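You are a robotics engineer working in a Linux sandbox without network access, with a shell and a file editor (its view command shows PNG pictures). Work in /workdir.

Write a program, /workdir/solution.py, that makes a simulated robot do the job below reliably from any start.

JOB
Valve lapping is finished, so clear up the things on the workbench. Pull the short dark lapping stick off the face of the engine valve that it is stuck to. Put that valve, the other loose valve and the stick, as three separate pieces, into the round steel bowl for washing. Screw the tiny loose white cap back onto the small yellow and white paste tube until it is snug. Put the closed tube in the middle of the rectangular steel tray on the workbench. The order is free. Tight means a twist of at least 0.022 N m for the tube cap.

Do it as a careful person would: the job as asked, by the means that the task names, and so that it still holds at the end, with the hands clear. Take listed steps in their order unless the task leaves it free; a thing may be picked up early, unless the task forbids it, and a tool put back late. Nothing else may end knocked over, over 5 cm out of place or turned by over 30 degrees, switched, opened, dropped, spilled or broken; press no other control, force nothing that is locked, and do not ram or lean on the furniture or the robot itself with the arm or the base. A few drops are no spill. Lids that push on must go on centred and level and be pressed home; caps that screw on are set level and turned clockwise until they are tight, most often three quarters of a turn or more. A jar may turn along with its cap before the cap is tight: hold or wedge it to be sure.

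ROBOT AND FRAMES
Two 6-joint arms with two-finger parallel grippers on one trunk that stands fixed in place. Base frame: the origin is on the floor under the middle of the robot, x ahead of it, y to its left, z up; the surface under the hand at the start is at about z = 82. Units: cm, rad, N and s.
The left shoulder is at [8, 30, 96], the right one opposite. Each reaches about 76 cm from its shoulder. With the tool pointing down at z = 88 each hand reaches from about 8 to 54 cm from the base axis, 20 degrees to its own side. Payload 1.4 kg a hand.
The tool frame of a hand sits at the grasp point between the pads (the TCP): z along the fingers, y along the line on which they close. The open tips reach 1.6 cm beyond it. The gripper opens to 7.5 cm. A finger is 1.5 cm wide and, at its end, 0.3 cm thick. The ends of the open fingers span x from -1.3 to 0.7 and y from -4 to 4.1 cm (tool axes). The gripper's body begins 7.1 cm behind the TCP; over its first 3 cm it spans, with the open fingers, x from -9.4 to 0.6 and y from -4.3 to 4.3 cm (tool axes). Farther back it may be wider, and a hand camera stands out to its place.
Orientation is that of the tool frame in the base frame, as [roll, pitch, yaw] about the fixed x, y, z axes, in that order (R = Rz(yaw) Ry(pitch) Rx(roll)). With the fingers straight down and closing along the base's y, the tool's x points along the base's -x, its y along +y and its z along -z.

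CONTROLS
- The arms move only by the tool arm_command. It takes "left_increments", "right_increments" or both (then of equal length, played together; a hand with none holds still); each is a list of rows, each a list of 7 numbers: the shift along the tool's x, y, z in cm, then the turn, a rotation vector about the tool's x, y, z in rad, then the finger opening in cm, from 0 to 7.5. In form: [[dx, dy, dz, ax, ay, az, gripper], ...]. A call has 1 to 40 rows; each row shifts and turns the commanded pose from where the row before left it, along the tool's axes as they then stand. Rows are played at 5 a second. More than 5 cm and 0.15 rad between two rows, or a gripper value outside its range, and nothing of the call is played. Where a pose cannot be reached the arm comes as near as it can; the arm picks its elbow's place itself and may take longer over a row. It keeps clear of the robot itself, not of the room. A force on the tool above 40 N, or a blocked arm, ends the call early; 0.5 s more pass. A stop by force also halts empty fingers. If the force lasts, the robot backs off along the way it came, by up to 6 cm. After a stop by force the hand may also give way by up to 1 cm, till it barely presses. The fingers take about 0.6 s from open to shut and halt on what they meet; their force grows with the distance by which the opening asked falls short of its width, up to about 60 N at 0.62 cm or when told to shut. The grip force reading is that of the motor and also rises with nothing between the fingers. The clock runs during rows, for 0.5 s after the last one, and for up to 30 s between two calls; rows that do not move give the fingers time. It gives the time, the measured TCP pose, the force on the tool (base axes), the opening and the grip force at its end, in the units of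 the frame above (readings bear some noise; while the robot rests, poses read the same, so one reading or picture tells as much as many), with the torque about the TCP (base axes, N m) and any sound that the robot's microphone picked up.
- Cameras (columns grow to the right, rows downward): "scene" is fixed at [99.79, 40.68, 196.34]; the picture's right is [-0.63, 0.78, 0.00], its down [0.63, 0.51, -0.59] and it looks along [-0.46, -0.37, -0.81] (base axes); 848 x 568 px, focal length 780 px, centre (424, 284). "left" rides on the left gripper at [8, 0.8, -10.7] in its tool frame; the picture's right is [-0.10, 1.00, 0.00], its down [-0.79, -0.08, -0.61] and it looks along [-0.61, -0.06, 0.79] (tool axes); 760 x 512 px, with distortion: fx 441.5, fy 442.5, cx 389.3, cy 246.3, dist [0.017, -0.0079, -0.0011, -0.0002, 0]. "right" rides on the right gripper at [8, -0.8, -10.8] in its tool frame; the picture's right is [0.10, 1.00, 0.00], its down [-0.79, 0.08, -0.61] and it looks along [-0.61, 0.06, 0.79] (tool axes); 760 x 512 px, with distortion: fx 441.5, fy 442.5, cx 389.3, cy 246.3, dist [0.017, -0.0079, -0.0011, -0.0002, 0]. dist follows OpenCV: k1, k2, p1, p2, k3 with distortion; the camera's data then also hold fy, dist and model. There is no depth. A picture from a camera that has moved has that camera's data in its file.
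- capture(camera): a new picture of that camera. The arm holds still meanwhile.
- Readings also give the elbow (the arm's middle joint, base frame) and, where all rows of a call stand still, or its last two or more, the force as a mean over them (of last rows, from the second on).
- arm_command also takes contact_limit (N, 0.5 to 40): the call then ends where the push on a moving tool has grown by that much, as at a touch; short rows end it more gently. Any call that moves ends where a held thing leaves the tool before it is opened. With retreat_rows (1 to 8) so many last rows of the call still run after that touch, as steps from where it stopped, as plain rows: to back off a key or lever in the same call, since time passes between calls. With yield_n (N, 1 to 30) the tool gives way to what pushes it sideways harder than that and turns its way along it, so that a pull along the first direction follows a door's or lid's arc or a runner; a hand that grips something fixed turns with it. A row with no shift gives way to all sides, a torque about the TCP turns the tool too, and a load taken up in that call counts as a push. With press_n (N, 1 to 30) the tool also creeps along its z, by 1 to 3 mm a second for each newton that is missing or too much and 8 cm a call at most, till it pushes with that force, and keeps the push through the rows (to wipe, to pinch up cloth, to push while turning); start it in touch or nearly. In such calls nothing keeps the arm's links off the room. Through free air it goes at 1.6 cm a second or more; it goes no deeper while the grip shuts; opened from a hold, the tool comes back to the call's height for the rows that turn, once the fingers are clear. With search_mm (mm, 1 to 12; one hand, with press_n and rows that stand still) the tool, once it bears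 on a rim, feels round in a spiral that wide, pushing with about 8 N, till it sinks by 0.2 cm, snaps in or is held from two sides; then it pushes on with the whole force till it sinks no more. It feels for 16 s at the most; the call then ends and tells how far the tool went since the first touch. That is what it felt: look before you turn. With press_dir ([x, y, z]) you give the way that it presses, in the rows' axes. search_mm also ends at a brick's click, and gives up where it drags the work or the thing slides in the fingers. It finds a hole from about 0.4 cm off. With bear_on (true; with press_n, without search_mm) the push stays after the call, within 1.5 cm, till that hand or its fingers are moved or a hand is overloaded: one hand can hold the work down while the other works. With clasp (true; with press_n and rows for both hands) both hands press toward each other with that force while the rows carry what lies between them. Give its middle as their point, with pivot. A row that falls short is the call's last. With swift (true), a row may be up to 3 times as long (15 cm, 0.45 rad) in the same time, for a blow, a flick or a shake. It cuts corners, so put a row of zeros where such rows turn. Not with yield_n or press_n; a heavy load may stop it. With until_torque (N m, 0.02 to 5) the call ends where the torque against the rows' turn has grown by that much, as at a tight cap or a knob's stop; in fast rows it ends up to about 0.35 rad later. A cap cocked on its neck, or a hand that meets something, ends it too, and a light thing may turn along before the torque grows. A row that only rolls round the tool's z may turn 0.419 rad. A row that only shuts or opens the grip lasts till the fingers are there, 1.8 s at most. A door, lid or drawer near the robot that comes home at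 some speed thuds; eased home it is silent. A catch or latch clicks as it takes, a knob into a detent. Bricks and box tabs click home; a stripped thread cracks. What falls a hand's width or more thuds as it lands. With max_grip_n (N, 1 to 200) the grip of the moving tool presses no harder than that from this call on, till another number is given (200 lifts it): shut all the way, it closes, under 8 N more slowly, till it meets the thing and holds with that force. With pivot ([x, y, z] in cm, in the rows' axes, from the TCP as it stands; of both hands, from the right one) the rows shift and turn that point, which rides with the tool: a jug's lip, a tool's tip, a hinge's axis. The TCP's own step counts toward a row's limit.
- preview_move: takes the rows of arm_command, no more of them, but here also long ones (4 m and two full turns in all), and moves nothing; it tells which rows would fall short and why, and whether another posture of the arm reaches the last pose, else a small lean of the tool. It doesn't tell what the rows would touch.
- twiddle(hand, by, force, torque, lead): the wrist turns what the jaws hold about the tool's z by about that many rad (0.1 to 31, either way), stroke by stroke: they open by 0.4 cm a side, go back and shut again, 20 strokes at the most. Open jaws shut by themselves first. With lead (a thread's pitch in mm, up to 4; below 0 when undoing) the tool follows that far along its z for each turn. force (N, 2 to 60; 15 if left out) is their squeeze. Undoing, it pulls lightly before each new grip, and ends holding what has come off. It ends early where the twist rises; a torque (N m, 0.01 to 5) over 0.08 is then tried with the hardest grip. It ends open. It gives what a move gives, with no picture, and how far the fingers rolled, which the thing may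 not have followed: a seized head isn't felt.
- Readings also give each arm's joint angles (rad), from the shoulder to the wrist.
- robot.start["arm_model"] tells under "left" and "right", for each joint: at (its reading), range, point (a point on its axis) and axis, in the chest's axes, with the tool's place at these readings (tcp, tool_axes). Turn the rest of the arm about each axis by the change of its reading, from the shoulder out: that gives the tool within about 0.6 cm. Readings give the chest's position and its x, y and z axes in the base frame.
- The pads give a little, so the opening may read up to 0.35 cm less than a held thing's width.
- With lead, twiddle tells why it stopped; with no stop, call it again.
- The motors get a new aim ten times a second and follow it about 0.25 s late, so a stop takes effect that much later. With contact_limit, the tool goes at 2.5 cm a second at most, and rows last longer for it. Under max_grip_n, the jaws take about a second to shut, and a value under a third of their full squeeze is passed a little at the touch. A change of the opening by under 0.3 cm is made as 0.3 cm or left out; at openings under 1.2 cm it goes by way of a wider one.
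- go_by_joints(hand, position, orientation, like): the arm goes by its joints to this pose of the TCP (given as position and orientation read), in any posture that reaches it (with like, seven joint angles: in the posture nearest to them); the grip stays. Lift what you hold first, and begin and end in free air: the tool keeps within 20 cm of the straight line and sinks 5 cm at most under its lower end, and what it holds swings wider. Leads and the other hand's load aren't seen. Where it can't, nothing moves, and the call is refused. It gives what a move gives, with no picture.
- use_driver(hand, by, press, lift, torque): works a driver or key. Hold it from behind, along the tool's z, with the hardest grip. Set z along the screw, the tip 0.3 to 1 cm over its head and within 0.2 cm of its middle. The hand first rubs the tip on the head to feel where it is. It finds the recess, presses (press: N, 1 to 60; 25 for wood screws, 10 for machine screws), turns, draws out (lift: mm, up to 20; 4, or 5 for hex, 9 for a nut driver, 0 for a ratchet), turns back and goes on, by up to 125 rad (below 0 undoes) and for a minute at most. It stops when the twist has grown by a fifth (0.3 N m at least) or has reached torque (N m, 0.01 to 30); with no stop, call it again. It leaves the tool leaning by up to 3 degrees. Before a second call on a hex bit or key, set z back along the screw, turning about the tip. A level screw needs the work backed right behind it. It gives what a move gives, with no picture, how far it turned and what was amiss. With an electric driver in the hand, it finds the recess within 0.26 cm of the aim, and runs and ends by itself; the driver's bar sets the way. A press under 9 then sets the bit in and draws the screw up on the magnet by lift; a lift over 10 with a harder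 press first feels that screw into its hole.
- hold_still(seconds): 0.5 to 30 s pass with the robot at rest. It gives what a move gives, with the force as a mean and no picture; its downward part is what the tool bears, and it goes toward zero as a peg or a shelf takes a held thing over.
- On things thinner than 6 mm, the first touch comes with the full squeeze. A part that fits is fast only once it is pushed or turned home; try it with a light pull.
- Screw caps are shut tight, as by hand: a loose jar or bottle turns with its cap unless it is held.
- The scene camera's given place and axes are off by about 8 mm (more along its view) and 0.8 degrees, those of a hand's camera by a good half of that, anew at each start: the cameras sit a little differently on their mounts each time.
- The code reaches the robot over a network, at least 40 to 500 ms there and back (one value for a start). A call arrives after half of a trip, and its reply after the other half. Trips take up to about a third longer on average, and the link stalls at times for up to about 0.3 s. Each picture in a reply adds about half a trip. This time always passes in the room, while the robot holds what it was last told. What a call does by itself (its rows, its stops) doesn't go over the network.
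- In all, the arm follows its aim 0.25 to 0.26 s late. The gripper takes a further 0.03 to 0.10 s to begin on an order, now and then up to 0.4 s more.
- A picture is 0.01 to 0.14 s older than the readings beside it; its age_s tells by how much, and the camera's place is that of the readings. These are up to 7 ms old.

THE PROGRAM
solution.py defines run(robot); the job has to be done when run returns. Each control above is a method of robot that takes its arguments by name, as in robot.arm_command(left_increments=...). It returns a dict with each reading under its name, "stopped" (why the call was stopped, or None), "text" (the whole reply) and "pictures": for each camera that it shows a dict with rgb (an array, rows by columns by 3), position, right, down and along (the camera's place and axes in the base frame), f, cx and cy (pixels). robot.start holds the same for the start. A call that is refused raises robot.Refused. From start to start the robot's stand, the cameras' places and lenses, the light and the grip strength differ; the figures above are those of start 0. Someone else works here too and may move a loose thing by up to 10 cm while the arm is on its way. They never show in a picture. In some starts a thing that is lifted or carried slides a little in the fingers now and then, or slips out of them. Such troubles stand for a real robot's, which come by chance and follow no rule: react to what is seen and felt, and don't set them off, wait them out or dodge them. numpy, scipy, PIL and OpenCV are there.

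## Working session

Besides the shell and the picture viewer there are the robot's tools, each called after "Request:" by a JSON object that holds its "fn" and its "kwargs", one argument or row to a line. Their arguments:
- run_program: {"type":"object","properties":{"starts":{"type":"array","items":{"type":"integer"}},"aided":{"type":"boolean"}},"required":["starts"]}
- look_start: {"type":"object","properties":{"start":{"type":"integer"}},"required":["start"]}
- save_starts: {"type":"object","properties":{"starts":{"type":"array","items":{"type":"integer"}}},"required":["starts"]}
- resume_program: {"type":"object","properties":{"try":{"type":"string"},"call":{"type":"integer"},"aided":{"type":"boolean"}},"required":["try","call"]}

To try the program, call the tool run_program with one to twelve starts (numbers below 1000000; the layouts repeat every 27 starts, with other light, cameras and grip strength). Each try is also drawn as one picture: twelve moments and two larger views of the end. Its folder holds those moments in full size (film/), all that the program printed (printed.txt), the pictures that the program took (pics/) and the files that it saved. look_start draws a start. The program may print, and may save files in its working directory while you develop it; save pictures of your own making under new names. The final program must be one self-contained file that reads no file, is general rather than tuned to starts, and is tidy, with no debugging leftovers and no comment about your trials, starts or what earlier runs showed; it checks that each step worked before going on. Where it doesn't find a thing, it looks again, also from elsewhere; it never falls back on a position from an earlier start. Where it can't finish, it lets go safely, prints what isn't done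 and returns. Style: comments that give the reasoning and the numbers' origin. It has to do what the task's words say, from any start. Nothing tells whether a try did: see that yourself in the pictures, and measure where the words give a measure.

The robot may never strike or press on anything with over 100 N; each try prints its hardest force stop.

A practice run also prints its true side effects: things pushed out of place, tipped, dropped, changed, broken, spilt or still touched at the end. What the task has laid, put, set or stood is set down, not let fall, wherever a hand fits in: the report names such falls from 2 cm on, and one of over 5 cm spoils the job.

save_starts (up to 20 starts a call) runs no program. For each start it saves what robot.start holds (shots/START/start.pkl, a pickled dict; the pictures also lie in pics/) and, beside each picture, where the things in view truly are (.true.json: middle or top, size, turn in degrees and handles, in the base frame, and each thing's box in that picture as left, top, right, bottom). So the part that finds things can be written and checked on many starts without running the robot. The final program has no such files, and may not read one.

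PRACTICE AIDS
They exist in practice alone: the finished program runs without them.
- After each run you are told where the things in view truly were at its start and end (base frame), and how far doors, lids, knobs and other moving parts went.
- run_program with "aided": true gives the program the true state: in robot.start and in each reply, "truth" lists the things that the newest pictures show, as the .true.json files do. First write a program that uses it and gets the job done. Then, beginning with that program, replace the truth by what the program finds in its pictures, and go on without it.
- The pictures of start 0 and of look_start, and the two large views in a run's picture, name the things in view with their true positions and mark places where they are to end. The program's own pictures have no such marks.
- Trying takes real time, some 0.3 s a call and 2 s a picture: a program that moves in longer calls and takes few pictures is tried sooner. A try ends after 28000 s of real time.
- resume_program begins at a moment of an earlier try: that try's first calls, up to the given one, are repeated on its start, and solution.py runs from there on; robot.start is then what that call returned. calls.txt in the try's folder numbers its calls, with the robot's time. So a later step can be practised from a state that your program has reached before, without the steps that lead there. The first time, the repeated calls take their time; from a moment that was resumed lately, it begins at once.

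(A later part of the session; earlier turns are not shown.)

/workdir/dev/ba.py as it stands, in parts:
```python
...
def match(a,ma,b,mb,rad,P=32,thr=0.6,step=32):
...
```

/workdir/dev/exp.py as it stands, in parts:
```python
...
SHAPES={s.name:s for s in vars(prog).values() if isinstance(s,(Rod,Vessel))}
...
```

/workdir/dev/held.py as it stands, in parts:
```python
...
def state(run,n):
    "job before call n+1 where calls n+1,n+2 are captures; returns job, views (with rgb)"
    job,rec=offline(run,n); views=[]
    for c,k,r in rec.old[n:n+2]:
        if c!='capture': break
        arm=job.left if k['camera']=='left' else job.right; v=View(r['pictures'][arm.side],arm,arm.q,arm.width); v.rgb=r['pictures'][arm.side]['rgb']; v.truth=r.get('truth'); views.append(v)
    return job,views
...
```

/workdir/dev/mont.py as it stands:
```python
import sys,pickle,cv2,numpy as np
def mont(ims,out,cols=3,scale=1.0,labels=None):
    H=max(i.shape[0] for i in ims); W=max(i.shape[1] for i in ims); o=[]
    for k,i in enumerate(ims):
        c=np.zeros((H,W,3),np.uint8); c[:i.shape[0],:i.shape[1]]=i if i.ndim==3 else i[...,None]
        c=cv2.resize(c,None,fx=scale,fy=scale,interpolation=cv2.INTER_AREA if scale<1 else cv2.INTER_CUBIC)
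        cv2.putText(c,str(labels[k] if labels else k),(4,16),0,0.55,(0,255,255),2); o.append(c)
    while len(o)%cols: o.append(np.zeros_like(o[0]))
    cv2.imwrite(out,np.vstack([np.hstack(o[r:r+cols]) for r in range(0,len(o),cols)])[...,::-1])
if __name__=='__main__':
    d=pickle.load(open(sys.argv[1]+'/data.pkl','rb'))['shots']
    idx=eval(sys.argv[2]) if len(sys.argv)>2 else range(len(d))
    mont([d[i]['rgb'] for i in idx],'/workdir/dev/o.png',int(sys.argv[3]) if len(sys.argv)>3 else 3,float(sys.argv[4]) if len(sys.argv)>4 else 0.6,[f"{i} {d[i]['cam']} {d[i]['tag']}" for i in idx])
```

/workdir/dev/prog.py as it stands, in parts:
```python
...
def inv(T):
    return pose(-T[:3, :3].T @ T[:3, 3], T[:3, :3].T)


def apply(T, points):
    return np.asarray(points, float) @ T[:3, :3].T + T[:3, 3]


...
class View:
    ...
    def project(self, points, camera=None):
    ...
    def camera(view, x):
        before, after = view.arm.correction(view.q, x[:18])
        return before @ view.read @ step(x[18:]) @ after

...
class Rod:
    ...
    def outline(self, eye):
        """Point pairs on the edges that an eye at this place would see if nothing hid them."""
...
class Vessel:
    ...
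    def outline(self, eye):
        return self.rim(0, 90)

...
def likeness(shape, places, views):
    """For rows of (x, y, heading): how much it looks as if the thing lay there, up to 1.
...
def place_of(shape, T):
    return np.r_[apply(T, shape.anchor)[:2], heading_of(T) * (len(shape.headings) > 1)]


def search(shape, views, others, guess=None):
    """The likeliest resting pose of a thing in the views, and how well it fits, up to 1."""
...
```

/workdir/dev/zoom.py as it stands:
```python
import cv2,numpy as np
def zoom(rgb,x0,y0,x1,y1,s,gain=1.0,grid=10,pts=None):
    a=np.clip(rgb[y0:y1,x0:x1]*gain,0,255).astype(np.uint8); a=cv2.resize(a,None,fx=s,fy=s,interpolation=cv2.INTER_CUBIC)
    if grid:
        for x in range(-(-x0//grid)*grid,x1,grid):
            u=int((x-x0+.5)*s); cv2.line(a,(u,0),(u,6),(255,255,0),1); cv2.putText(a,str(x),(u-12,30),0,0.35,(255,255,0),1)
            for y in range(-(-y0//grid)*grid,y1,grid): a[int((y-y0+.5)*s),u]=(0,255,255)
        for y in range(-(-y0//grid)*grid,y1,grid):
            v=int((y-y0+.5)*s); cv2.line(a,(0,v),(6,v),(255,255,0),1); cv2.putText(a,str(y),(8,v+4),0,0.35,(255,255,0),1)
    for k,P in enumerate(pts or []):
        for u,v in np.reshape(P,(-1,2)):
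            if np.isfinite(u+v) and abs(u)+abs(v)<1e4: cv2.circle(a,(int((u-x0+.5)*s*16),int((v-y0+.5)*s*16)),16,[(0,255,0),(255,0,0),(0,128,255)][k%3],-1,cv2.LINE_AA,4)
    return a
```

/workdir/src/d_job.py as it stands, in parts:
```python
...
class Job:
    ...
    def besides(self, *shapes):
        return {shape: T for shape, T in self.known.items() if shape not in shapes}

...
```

```bash
cd /workdir; cat > dev/t39.py <<'E'
"overlays of the lowest search fits: t39.py 'glob' name count"
import sys,pickle,re,glob; sys.path.insert(0,'/workdir/dev')
from exp import *
from mont import mont
from zoom import zoom
from held import state
L=[]
for f in sorted(glob.glob(sys.argv[1])):
    for l in open(f+'/log.txt'):
        m=re.match(r'\s*(\d+)\s+\d+s\s+search (.*) \[(.*)\] ([-\d.]+) \[',l)
        if m and m[2] in sys.argv[2].split(',') and int(m[1])>26: L.append((float(m[4]),f[5:],int(m[1]),SHAPES[m[2]]))
ims=[];lab=[]
for f,run,n,sh in sorted(L,key=lambda x:x[0])[:int(sys.argv[3])]:
    job,V=state(run,n-1)
    if not V: continue
    v=V[0]; T,f2=search(sh,[v],job.besides(sh),job.known.get(sh))
    p=place_of(sh,T); lk=likeness(sh,p[None],[v])[0]; print(run,n,sh.name,p,'was %.2f now %.2f like %.2f edges %.2f'%(f,f2,lk,2*f2-lk))
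    P=apply(T,sh.outline(apply(inv(T),v.camera[:3,3])))[:,0]; uv=v.project(P); c=uv.mean(0).astype(int); h=int(sys.argv[4])
    x0,y0=np.clip(c[0]-h,0,760-2*h),np.clip(c[1]-int(.75*h),0,512-int(1.5*h))
    ims.append(zoom(v.rgb,x0,y0,x0+2*h,y0+int(1.5*h),int(sys.argv[5]),1.3,0,[uv])); lab.append(f'{run} {n}')
mont(ims,'dev/o.png',int(sys.argv[6]),1,lab)
E
python3 dev/t39.py 'runs/022*' bowl,tray 6 190 2 2
```

```text
022_start1 81 bowl [63.75 19.48  0.  ] was 0.46 now 0.46 like 0.63 edges 0.29
022_start1 101 bowl [62.63 19.89  0.  ] was 0.57 now 0.57 like 0.75 edges 0.38
022_start11 43 bowl [61.99 18.37  0.  ] was 0.58 now 0.58 like 0.74 edges 0.42
022_start1 108 bowl [61.39 19.86  0.  ] was 0.60 now 0.60 like 0.87 edges 0.34
022_start4 216 tray [ 61.3  -18.8    1.54] was 0.61 now 0.61 like 0.67 edges 0.54
022_start7 189 tray [ 61.26 -13.05   1.54] was 0.61 now 0.61 like 0.65 edges 0.57
```

View /workdir/dev/o.png

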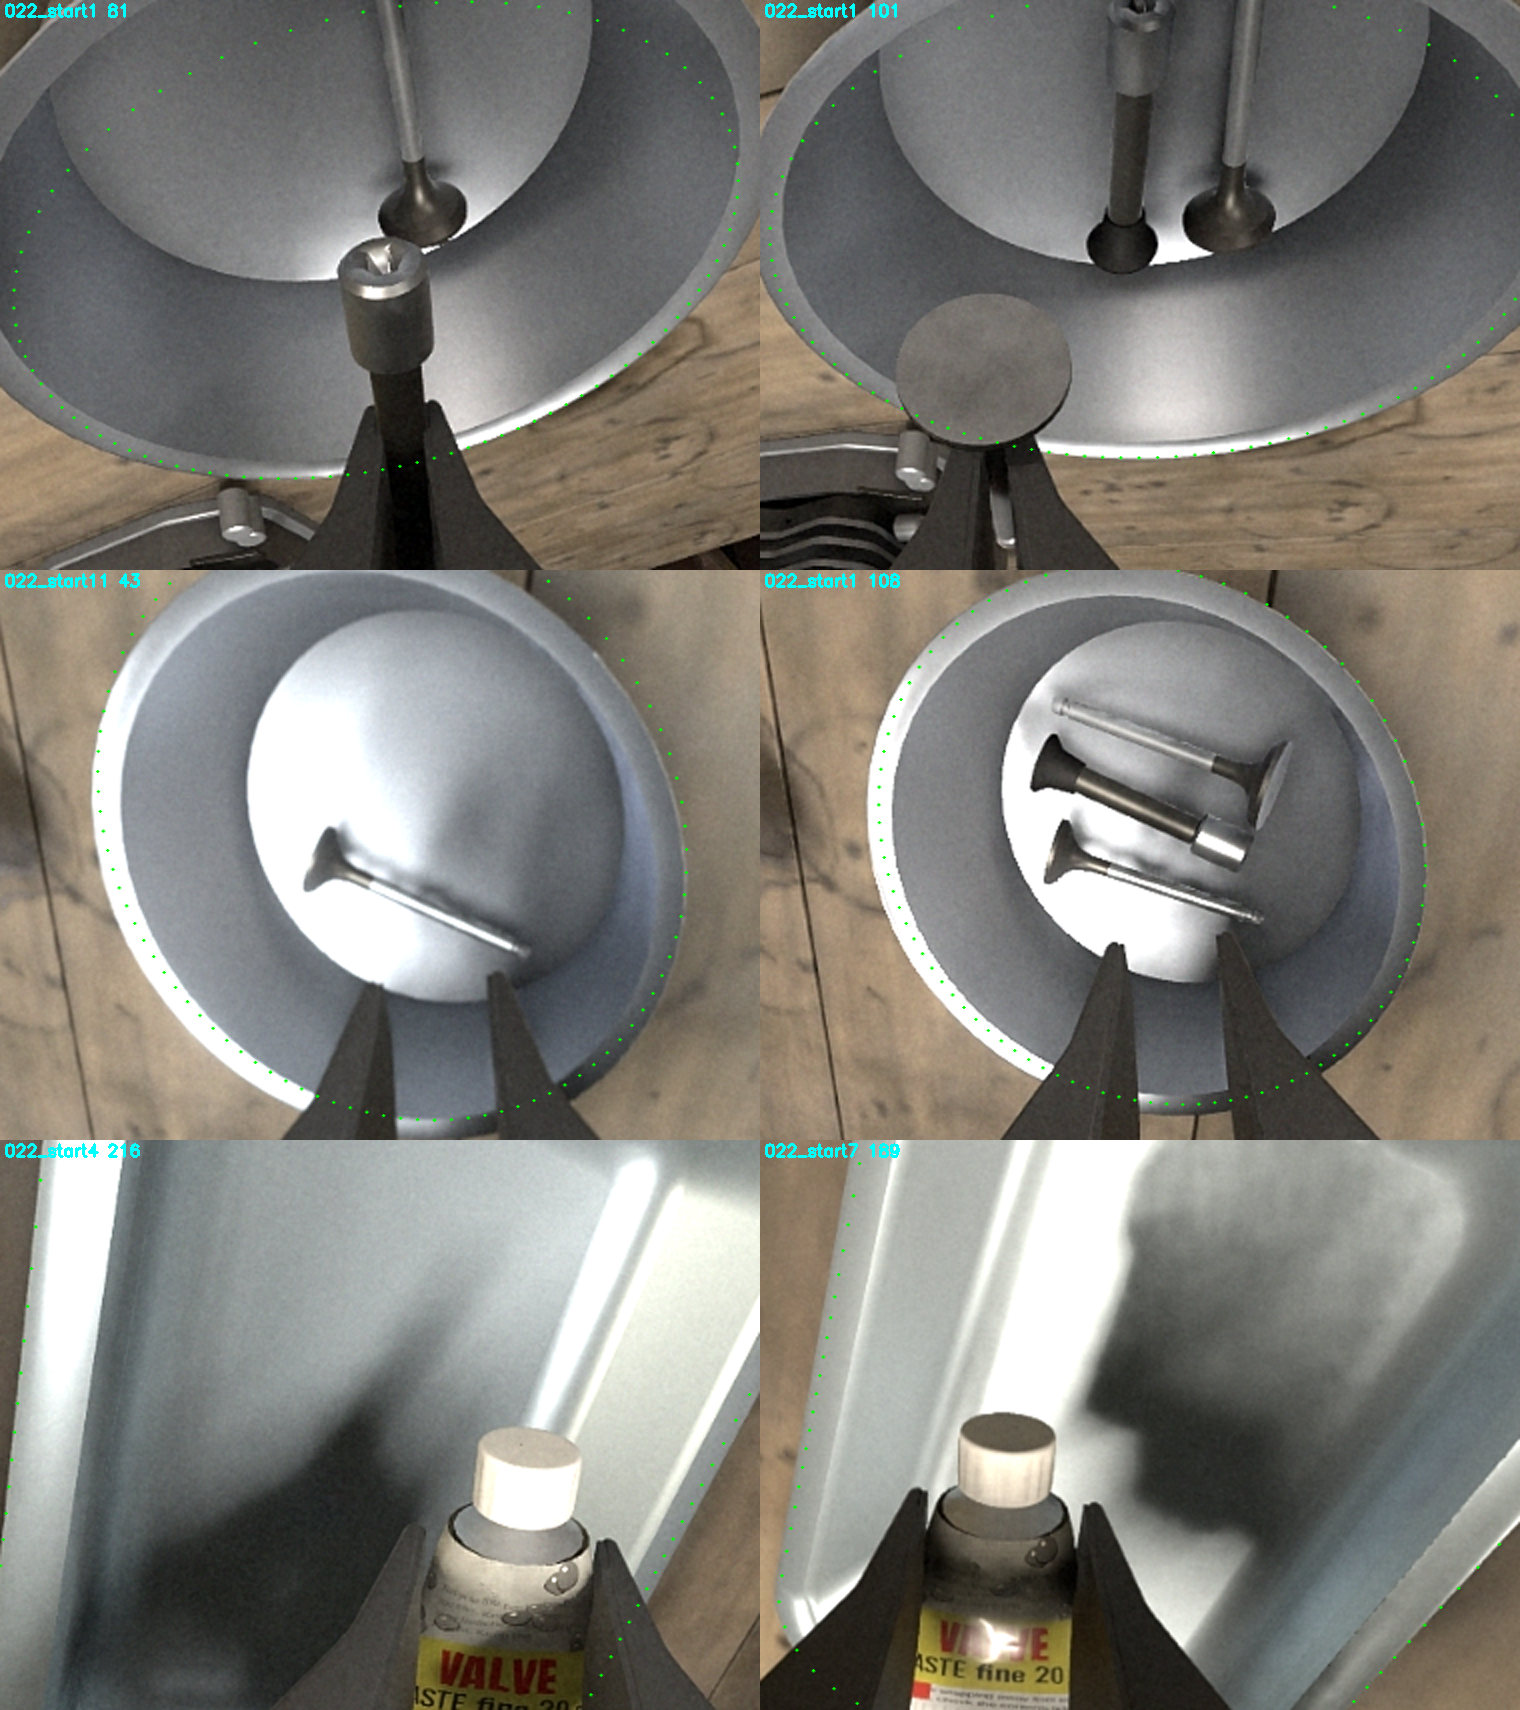

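```bash
cd /workdir; wc -l src/*; cat src/a_core.py
```

```text
  376 src/a_core.py
  379 src/b_things.py
  210 src/c_motion.py
  611 src/d_job.py
 1576 total
import itertools

import cv2
import numpy as np
from scipy.optimize import least_squares
from scipy.spatial.transform import Rotation

BENCH = 82.0  # given height of the bench top; the calibration makes it exact by definition
UP = np.array([0.0, 0.0, 1.0])


# ---------------------------------------------------------------- geometry (cm, rad)

def rot(vector):
    return cv2.Rodrigues(np.asarray(vector, float))[0]


def turn_of(R):
    return Rotation.from_matrix(R[:3, :3]).as_rotvec()


def pose(place=(0, 0, 0), R=np.eye(3)):
    T = np.eye(4)
    T[:3, :3], T[:3, 3] = R, place
    return T


def step(x):
    """The pose reached by the shift x[:3] and the turn x[3:]."""
    return pose(x[:3], rot(x[3:6]))


def inv(T):
    return pose(-T[:3, :3].T @ T[:3, 3], T[:3, :3].T)


def apply(T, points):
    return np.asarray(points, float) @ T[:3, :3].T + T[:3, 3]


def unit(v):
    return v / np.linalg.norm(v, axis=-1, keepdims=True)


def axes(*columns):
    """The rotation nearest to three rounded axes."""
    return Rotation.from_matrix(np.array(columns).T).as_matrix()


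def read_tool(reply, side):
    return pose(reply[side + "_position"],
                Rotation.from_euler("xyz", reply[side + "_orientation"]).as_matrix())


def read_camera(picture):
    return pose(picture["position"], axes(picture["right"], picture["down"], picture["along"]))


# ---------------------------------------------------------------- the arms' kinematics

JOINTS = [0, 1, 3, 4, 5, 6]  # the third of the seven listed joints has no range


class Kinematics:
    """One arm's model, and what has to be added to its readings to get the true poses."""

    # Spread expected of: joint zeros, shift and tilt of the arm's foot, shift and turn of
    # the camera against where the fingers' outline puts it.
    SPREAD = np.repeat([0.04, 0.04, 0.5, 0.015, 0.25, 0.01], 3)

    def __init__(self, start, side):
        model = start["arm_model"][side]
        chest = pose(start["chest position"], axes(*start["chest axes"]))
        self.side = side
        self.mirror = 1 if side == "left" else -1
        self.at = np.array(model["at"])[JOINTS]
        self.low, self.high = np.array(model["range"])[JOINTS].T
        self.points = apply(chest, np.array(model["point"])[JOINTS])
        self.axes = unit(np.array(model["axis"])[JOINTS]) @ chest[:3, :3].T
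        self.tool_at = chest @ pose(model["tcp"], axes(*model["tool_axes"]))
        self.given_mount = inv(read_tool(start, side)) @ read_camera(start["pictures"][side])
        self.mount = self.given_mount  # the camera as seen from the fingers
        self.errors = np.zeros(18)

    def forward(self, q, with_jacobian=False):
        T, points, directions = np.eye(4), [], []
        for point, axis, angle in zip(self.points, self.axes, q - self.at):
            points.append(apply(T, point))
            directions.append(T[:3, :3] @ axis)
            R = rot(axis * angle)
            T = T @ pose(point - R @ point, R)
        T = T @ self.tool_at
        if not with_jacobian:
            return T
        return T, np.c_[np.cross(directions, T[:3, 3] - np.array(points)), directions].T

    def inverse(self, goal, q, margin=0.0):
        """Joint angles near q at which the tool reads `goal`, or None."""
        weight = np.repeat([1.0, 15.0], 3)  # a radian counts as the hand's length
        for _ in range(30):
            T, jacobian = self.forward(q, True)
            miss = np.r_[goal[:3, 3] - T[:3, 3], turn_of(goal @ inv(T))] * weight
            if np.linalg.norm(miss) < 0.005:
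                return q
            jacobian = jacobian * weight[:, None]
            change = np.linalg.solve(jacobian.T @ jacobian + 0.3 * np.eye(6), jacobian.T @ miss)
            change *= min(1.0, 0.5 / np.abs(change).max())
            q = np.clip(q + change, self.low + margin, self.high - margin)
        return None

    def correction(self, q, errors):
        """(before, after) such that the true camera is before @ read tool @ after."""
        foot = pose(self.points[0])
        before = (foot @ step(errors[6:12]) @ inv(foot)
                  @ self.forward(q + errors[:6]) @ inv(self.forward(q)))
        return before, self.mount @ step(errors[12:])

    def true_tool(self, q, read=None):
        before, after = self.correction(q, self.errors)
        return before @ (self.forward(q) if read is None else read) @ after @ inv(self.mount)

    def true_inverse(self, goal, q, margin=0.0):
        """Joint readings at which the fingers truly are at `goal`, or None."""
        foot = pose(self.points[0])
        aim = (foot @ inv(step(self.errors[6:12])) @ inv(foot) @ goal
               @ self.mount @ inv(step(self.errors[12:])) @ inv(self.mount))
        q = self.inverse(aim, q + self.errors[:6], margin)
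        return None if q is None else q - self.errors[:6]


# ---------------------------------------------------------------- pictures

# Corners of a finger, measured in hand pictures: (x, y beyond its pad, z) in the tool frame.
FINGER_FRONT = np.array([[0.587, -0.039, 1.552], [0.613, 0.213, 1.656], [0.594, 0.321, 1.359],
                         [0.587, 0.695, -0.757], [0.597, 0.827, -1.272], [0.602, 2.168, -4.533]])
FINGER_BACK = np.array([[-0.673, -0.025, 1.516], [-3.629, 0.073, -2.087]])
FINGER_PLATE = np.array([[0.606, -3.1, -6.243], [0.588, -1.137, -6.23]])  # on one finger only


def on_finger(corners, opening, sign):
    return (np.asarray(corners) + [0, opening / 2, 0]) * [1, sign, 1]


def sample(image, uv):
    """The image's values at the pixels uv (any shape; remap wants rows under 32768 long)."""
    count = uv[..., 0].size
    rows = np.zeros((count // 1024 + 1, 1024, 2), np.float32)
    rows.reshape(-1, 2)[:count] = uv.reshape(-1, 2)
    values = cv2.remap(image, rows, None, cv2.INTER_LINEAR, borderMode=cv2.BORDER_REPLICATE)
    return values.reshape(-1, *image.shape[2:])[:count].reshape(uv.shape[:-1] + image.shape[2:])


def blur(image, sigma):
    return cv2.GaussianBlur(image, (0, 0), sigma)


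class View:
    """A hand picture with the pose that it was taken from."""

    def __init__(self, picture, arm, q, opening):
        self.arm, self.opening = arm, opening
        self.read = read_camera(picture) @ inv(arm.given_mount)
        exact = arm.inverse(self.read, q)  # the picture's pose is newer than the last readings
        self.q = q if exact is None else exact
        self.focal = np.array([picture["f"], picture.get("fy", picture["f"])])
        self.centre = np.array([picture["cx"], picture["cy"]])
        self.dist = np.array(picture.get("dist", np.zeros(5)), float)
        self.size = np.array(picture["rgb"].shape[1::-1])
        # Logarithms turn exposure, colour cast and shade into offsets. Red over blue tells
        # wood from all that is grey; green over blue tells the tube's yellow.
        log = np.log(blur(picture["rgb"].astype(np.float32), 0.8) + 10)
        self.light = log.mean(axis=2)
        self.warmth = blur(log[..., 0] - log[..., 2], 0.8)
        self.green = blur(log[..., 1] - log[..., 2], 0.8)
        self.edges = edge_map(self)
        self.locate()

    def locate(self):
        self.tool = self.arm.true_tool(self.q, self.read)
        self.camera = self.tool @ self.arm.mount
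        free = cv2.copyMakeBorder(self.unblocked()[2:-2, 2:-2], 2, 2, 2, 2, cv2.BORDER_CONSTANT)
        self.layers = np.dstack([self.warmth, self.light, self.green, free])

    def project(self, points, camera=None):
        X = apply(inv(self.camera if camera is None else camera), points)
        x, y = np.moveaxis(X[..., :2] / np.maximum(X[..., 2:], 0.1), -1, 0)
        k1, k2, p1, p2, _ = self.dist
        r2 = np.minimum(x * x + y * y, 3.0)
        radial = 1 + k1 * r2 + k2 * r2 * r2
        return np.stack([x * radial + 2 * p1 * x * y + p2 * (r2 + 2 * x * x),
                         y * radial + 2 * p2 * x * y + p1 * (r2 + 2 * y * y)],
                        axis=-1) * self.focal + self.centre

    def within(self, uv, border=2):
        return ((uv > border) & (uv < self.size - 1 - border)).all(axis=-1)

    def sharpness(self, points):
        """How much this view's word on the points is worth: more from near and from above."""
        way = self.camera[:3, 3] - points
        return np.maximum(way[..., 2], 0) ** 2 / (way ** 2).sum(axis=-1) ** 2 * 400

    def unblocked(self):
        """1 where the picture shows something other than its own hand."""
        free = np.ones(self.size[::-1], np.uint8)
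        root = [[0.6, 2.3, -6.3], [0.6, 0, -6.3]]
        faces = [np.r_[FINGER_FRONT, root], np.r_[FINGER_FRONT[:1], FINGER_BACK, root[1:]],
                 [root[1], FINGER_BACK[1], [-8, 0, -6.3]]]
        shapes = [on_finger(face, self.opening, sign) for face in faces for sign in (1, -1)]
        shapes.append([[0.7, -5, -6.1], [0.7, 5, -6.1], [0.7, 5, -11], [0.7, -5, -11]])
        for shape in shapes:
            cv2.fillPoly(free, [self.project(shape, self.arm.mount).round().astype(np.int32)], 0)
        return cv2.erode(free, np.ones((5, 5), np.uint8))


def edge_map(view):
    """Each pixel's gradient as a tensor (xx, xy, yy), with strong edges toned down."""
    layers = np.dstack([view.light, 2 * view.warmth])
    gx, gy = (cv2.Sobel(layers, -1, *order) / 8 for order in ((1, 0), (0, 1)))
    products = np.dstack([(gx * gx).sum(2), (gx * gy).sum(2), (gy * gy).sum(2)])
    return products / (np.sqrt(products[..., :1] + products[..., 2:]) + 0.01)


def edge_strength(edges, uv, n):
    """How strong an edge runs through the pixels uv, across the normals n."""
    t = sample(edges, uv)
    return np.maximum(t[..., 0] * n[..., 0] ** 2 + 2 * t[..., 1] * n[..., 0] * n[..., 1]
                      + t[..., 2] * n[..., 1] ** 2, 0)


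def segment(a, b, count):
    """Outline points along a line, each paired with a point a little further on."""
    t = (np.arange(count)[:, None, None] + np.array([[0.5], [0.6]])) / count
    return np.asarray(a) + np.subtract(b, a) * t


def with_normals(uv):
    """Pixels of an outline's points and the normals there, from its projected point pairs."""
    along = unit(uv[..., 1, :] - uv[..., 0, :] + 1e-9)
    return uv[..., 0, :], along[..., ::-1] * [-1, 1]


def snap_outline(outline, edge_maps, x, spread, reaches):
    """Move the unknowns x until an outline lies on the pictures' edges.

    outline(x) gives the projected point pairs for each edge map; x is expected within
    `spread` of zero. Returns x and, for each map, which points found their edge."""
    for reach in reaches:
        offsets, marks = np.arange(-reach, reach + 0.1, 0.5), []
        for edges, pairs in zip(edge_maps, outline(x)):
            uv, n = with_normals(pairs)
            profile = edge_strength(edges, uv[:, None] + n[:, None] * offsets[:, None], n[:, None])
            k = np.clip((profile * np.exp(-0.3 * (offsets / reach) ** 2)).argmax(axis=1), 1, len(offsets) - 2)
            a, b, c = (profile[np.arange(len(k)), k + i] for i in (-1, 0, 1))
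            shift = offsets[k] + 0.5 * np.clip((a - c) / (2 * np.minimum(a - 2 * b + c, -1e-9)), -1, 1)
            marks.append((uv + n * shift[:, None], n, np.clip(b / 0.04, 0, 1)))

        def misses(x):
            return [((pairs[:, 0] - uv) * n).sum(axis=1) for pairs, (uv, n, _) in zip(outline(x), marks)]

        def cost(x):  # a point that is far off is on some other edge, and counts little
            soft = [np.arctan(m * 3 / reach) * reach / 3 * mark[2] for m, mark in zip(misses(x), marks)]
            return np.concatenate(soft + [0.7 * x / spread])

        x = least_squares(cost, x, x_scale=spread, max_nfev=12).x
    return x, [(np.abs(m) < 1) & (mark[2] > 0.3) for m, mark in zip(misses(x), marks)]


# ---------------------------------------------------------------- calibration

def calibrate_mount(arm, views):
    """Find the camera's true place on the hand from the outline of the open fingers.

    The fingers stand still in the views while the room behind them changes, so their
    edges are the ones that survive averaging. Returns the share of the outline that fits."""
    edges, view = np.mean([view.edges for view in views], axis=0), views[0]
    front, back = FINGER_FRONT, FINGER_BACK
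    lines = [(front[0], front[1], 4), (front[2], front[3], 12), (front[4], front[5], 12),
             (back[0], back[1], 14), (front[0], back[0], 5)]
    points = np.vstack([on_finger(segment(*line), view.opening, sign) for sign in (1, -1) for line in lines]
                       + [on_finger(segment(*FINGER_PLATE, 10), view.opening, arm.mirror)])
    # The camera may sit a centimetre off: try all shifts first, then fit shift and turn.
    lateral, axial = np.arange(-1.4, 1.41, 0.08), np.arange(-1.8, 1.81, 0.2)
    shifts = np.array(list(itertools.product(lateral, lateral, axial)))
    uv = view.project(points[:, 0] - (shifts @ arm.given_mount[:3, :3].T)[:, None], arm.given_mount)
    strength = edge_strength(blur(edges, 2), uv, with_normals(view.project(points, arm.given_mount))[1])
    x = np.r_[shifts[np.sqrt(strength).mean(axis=1).argmax()], 0, 0, 0]
    x, fits = snap_outline(lambda x: [view.project(points, arm.given_mount @ step(x))], [edges],
                           x, np.repeat([1.0, 0.008], 3), (6, 4, 2, 2))
    arm.mount = arm.given_mount @ step(x)
    return fits[0].mean()


def bench_grid(x_range, y_range, pitch, z=BENCH):
    x, y = np.meshgrid(np.arange(*x_range, pitch), np.arange(*y_range, pitch), indexing="ij")
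    return np.dstack([x, y, np.full_like(x, z)])


def wood_marks(view):
    """Knots and stains of the bench top in a view: their rays (camera frame) and descriptors."""
    pitch, corner = 0.08, np.array([20, -45])
    grid = bench_grid((corner[0], 72), (corner[1], 45), pitch)
    uv = view.project(grid)
    near = np.linalg.norm(grid - view.camera[:3, 3], axis=2) < 48
    seen = view.within(uv) & near & (sample(view.unblocked(), uv) > 0)
    warmth = sample(blur(view.warmth, 2), uv)
    wood = (seen & (warmth > np.percentile(warmth[seen], 70) - 0.2)).astype(np.uint8)
    wood = cv2.erode(cv2.morphologyEx(wood, cv2.MORPH_CLOSE, np.ones((7, 7))), np.ones((7, 7))) * seen
    wood, light = wood.astype(np.float32), sample(view.light, uv)
    grain = (light - blur(light * wood, 12) / (blur(wood, 12) + 1e-4)) * wood
    grain = (128 + 127 * np.tanh(blur(grain, 1) / 0.12)).astype(np.uint8)
    sift = cv2.SIFT_create(1200, contrastThreshold=0.02, edgeThreshold=8)
    found = sift.detect(grain, cv2.erode(wood, np.ones((9, 9))).astype(np.uint8))
    upright = {k.pt: cv2.KeyPoint(*k.pt, k.size, 0, k.response, k.octave) for k in found}
    found, descriptors = sift.compute(grain, list(upright.values()))
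    places = np.array([[*(corner + pitch * (np.array(k.pt[::-1]) - 0.25)), BENCH] for k in found])
    return apply(inv(view.camera), places.reshape(-1, 3)), descriptors


def hit_bench(cameras, rays):
    """Where rays (camera frame) meet the bench top: x, y and the distance from the camera."""
    directions = np.einsum("...ij,...j->...i", cameras[..., :3, :3], unit(rays))
    reach = (BENCH - cameras[..., 2:3, 3]) / directions[..., 2:]
    return np.concatenate([cameras[..., :2, 3] + directions[..., :2] * reach, reach], axis=-1)


def calibrate_arms(arms, views):
    """Fit both arms' errors so that marks seen in two views meet on the bench top.

    Returns how many pairs of marks agree to a pixel."""
    marks = [wood_marks(view) for view in views]
    places = [hit_bench(view.camera, rays)[:, :2] for view, (rays, _) in zip(views, marks)]
    pairs = []
    for i, j in itertools.combinations(range(len(views)), 2):
        if min(len(places[i]), len(places[j])) < 10:
            continue
        near = np.linalg.norm(places[i][:, None] - places[j], axis=2) < 9  # 2 x 6 degrees at 40 cm
        ranked = cv2.BFMatcher().knnMatch(marks[i][1], marks[j][1], 2, mask=near.astype(np.uint8))
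        match = np.array([(m[0].queryIdx, m[0].trainIdx) for m in ranked
                          if len(m) == 2 and m[0].distance < 0.75 * m[1].distance])
        if len(match) < 10:
            continue
        _, agree = cv2.estimateAffine2D(places[i][match[:, 0]], places[j][match[:, 1]],
                                        ransacReprojThreshold=0.4)
        if agree is not None and agree.sum() >= 8:
            pairs += [(i, j, marks[i][0][a], marks[j][0][b]) for a, b in match[agree.ravel() > 0][:60]]
    if len(pairs) < 50:
        return 0
    first, second, rays1, rays2 = map(np.array, zip(*pairs))
    # Unknowns: 18 errors an arm, and for each view the joints' play of about 0.8 mm and 0.15 degrees.
    spread = np.r_[np.tile(Kinematics.SPREAD, 2), np.tile(np.repeat([0.08, 0.0026], 3), len(views))]
    own = [np.r_[18 * arms.index(view.arm) + np.arange(18), 36 + 6 * i + np.arange(6)]
           for i, view in enumerate(views)]

    def camera(view, x):
        before, after = view.arm.correction(view.q, x[:18])
        return before @ view.read @ step(x[18:]) @ after

    def apart(one, two):  # as an angle, in half pixels: a gap in cm would reward a shrunken room
        return (one - two)[..., :2] / (0.0012 * np.hypot(one[..., 2:], two[..., 2:]))

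    x = np.r_[arms[0].errors, arms[1].errors, np.zeros(6 * len(views))]
    for tolerance in (30, 15, 8, 4, 2, 1.5, 1.5):  # Gauss-Newton, ever less patient with outliers
        nudges = np.r_[np.zeros((1, 24)), 1e-5 * np.eye(24)]
        cameras = np.array([[camera(view, x[k] + n) for n in nudges] for view, k in zip(views, own)])
        one, two = hit_bench(cameras[first], rays1[:, None]), hit_bench(cameras[second], rays2[:, None])
        gap, jacobian = apart(one[:, 0], two[:, 0]), np.zeros((len(pairs), 2, len(x)))
        for index, nudged in ((first, apart(one[:, 1:], two[:, :1])), (second, apart(one[:, :1], two[:, 1:]))):
            jacobian[np.arange(len(pairs))[:, None], :, np.array(own)[index]] += (nudged - gap[:, None]) / 1e-5
        weight = np.repeat(1 / (1 + (gap ** 2).sum(axis=1) / tolerance ** 2), 2)
        A = jacobian.reshape(-1, len(x))
        x = x - np.linalg.solve(A.T @ (A * weight[:, None]) + np.diag(spread ** -2.0),
                                A.T @ (gap.ravel() * weight) + x / spread ** 2)
    arms[0].errors, arms[1].errors = x[:18], x[18:36]
    for view in views:
        view.locate()
    return int((np.linalg.norm(gap, axis=1) < 2).sum())
```

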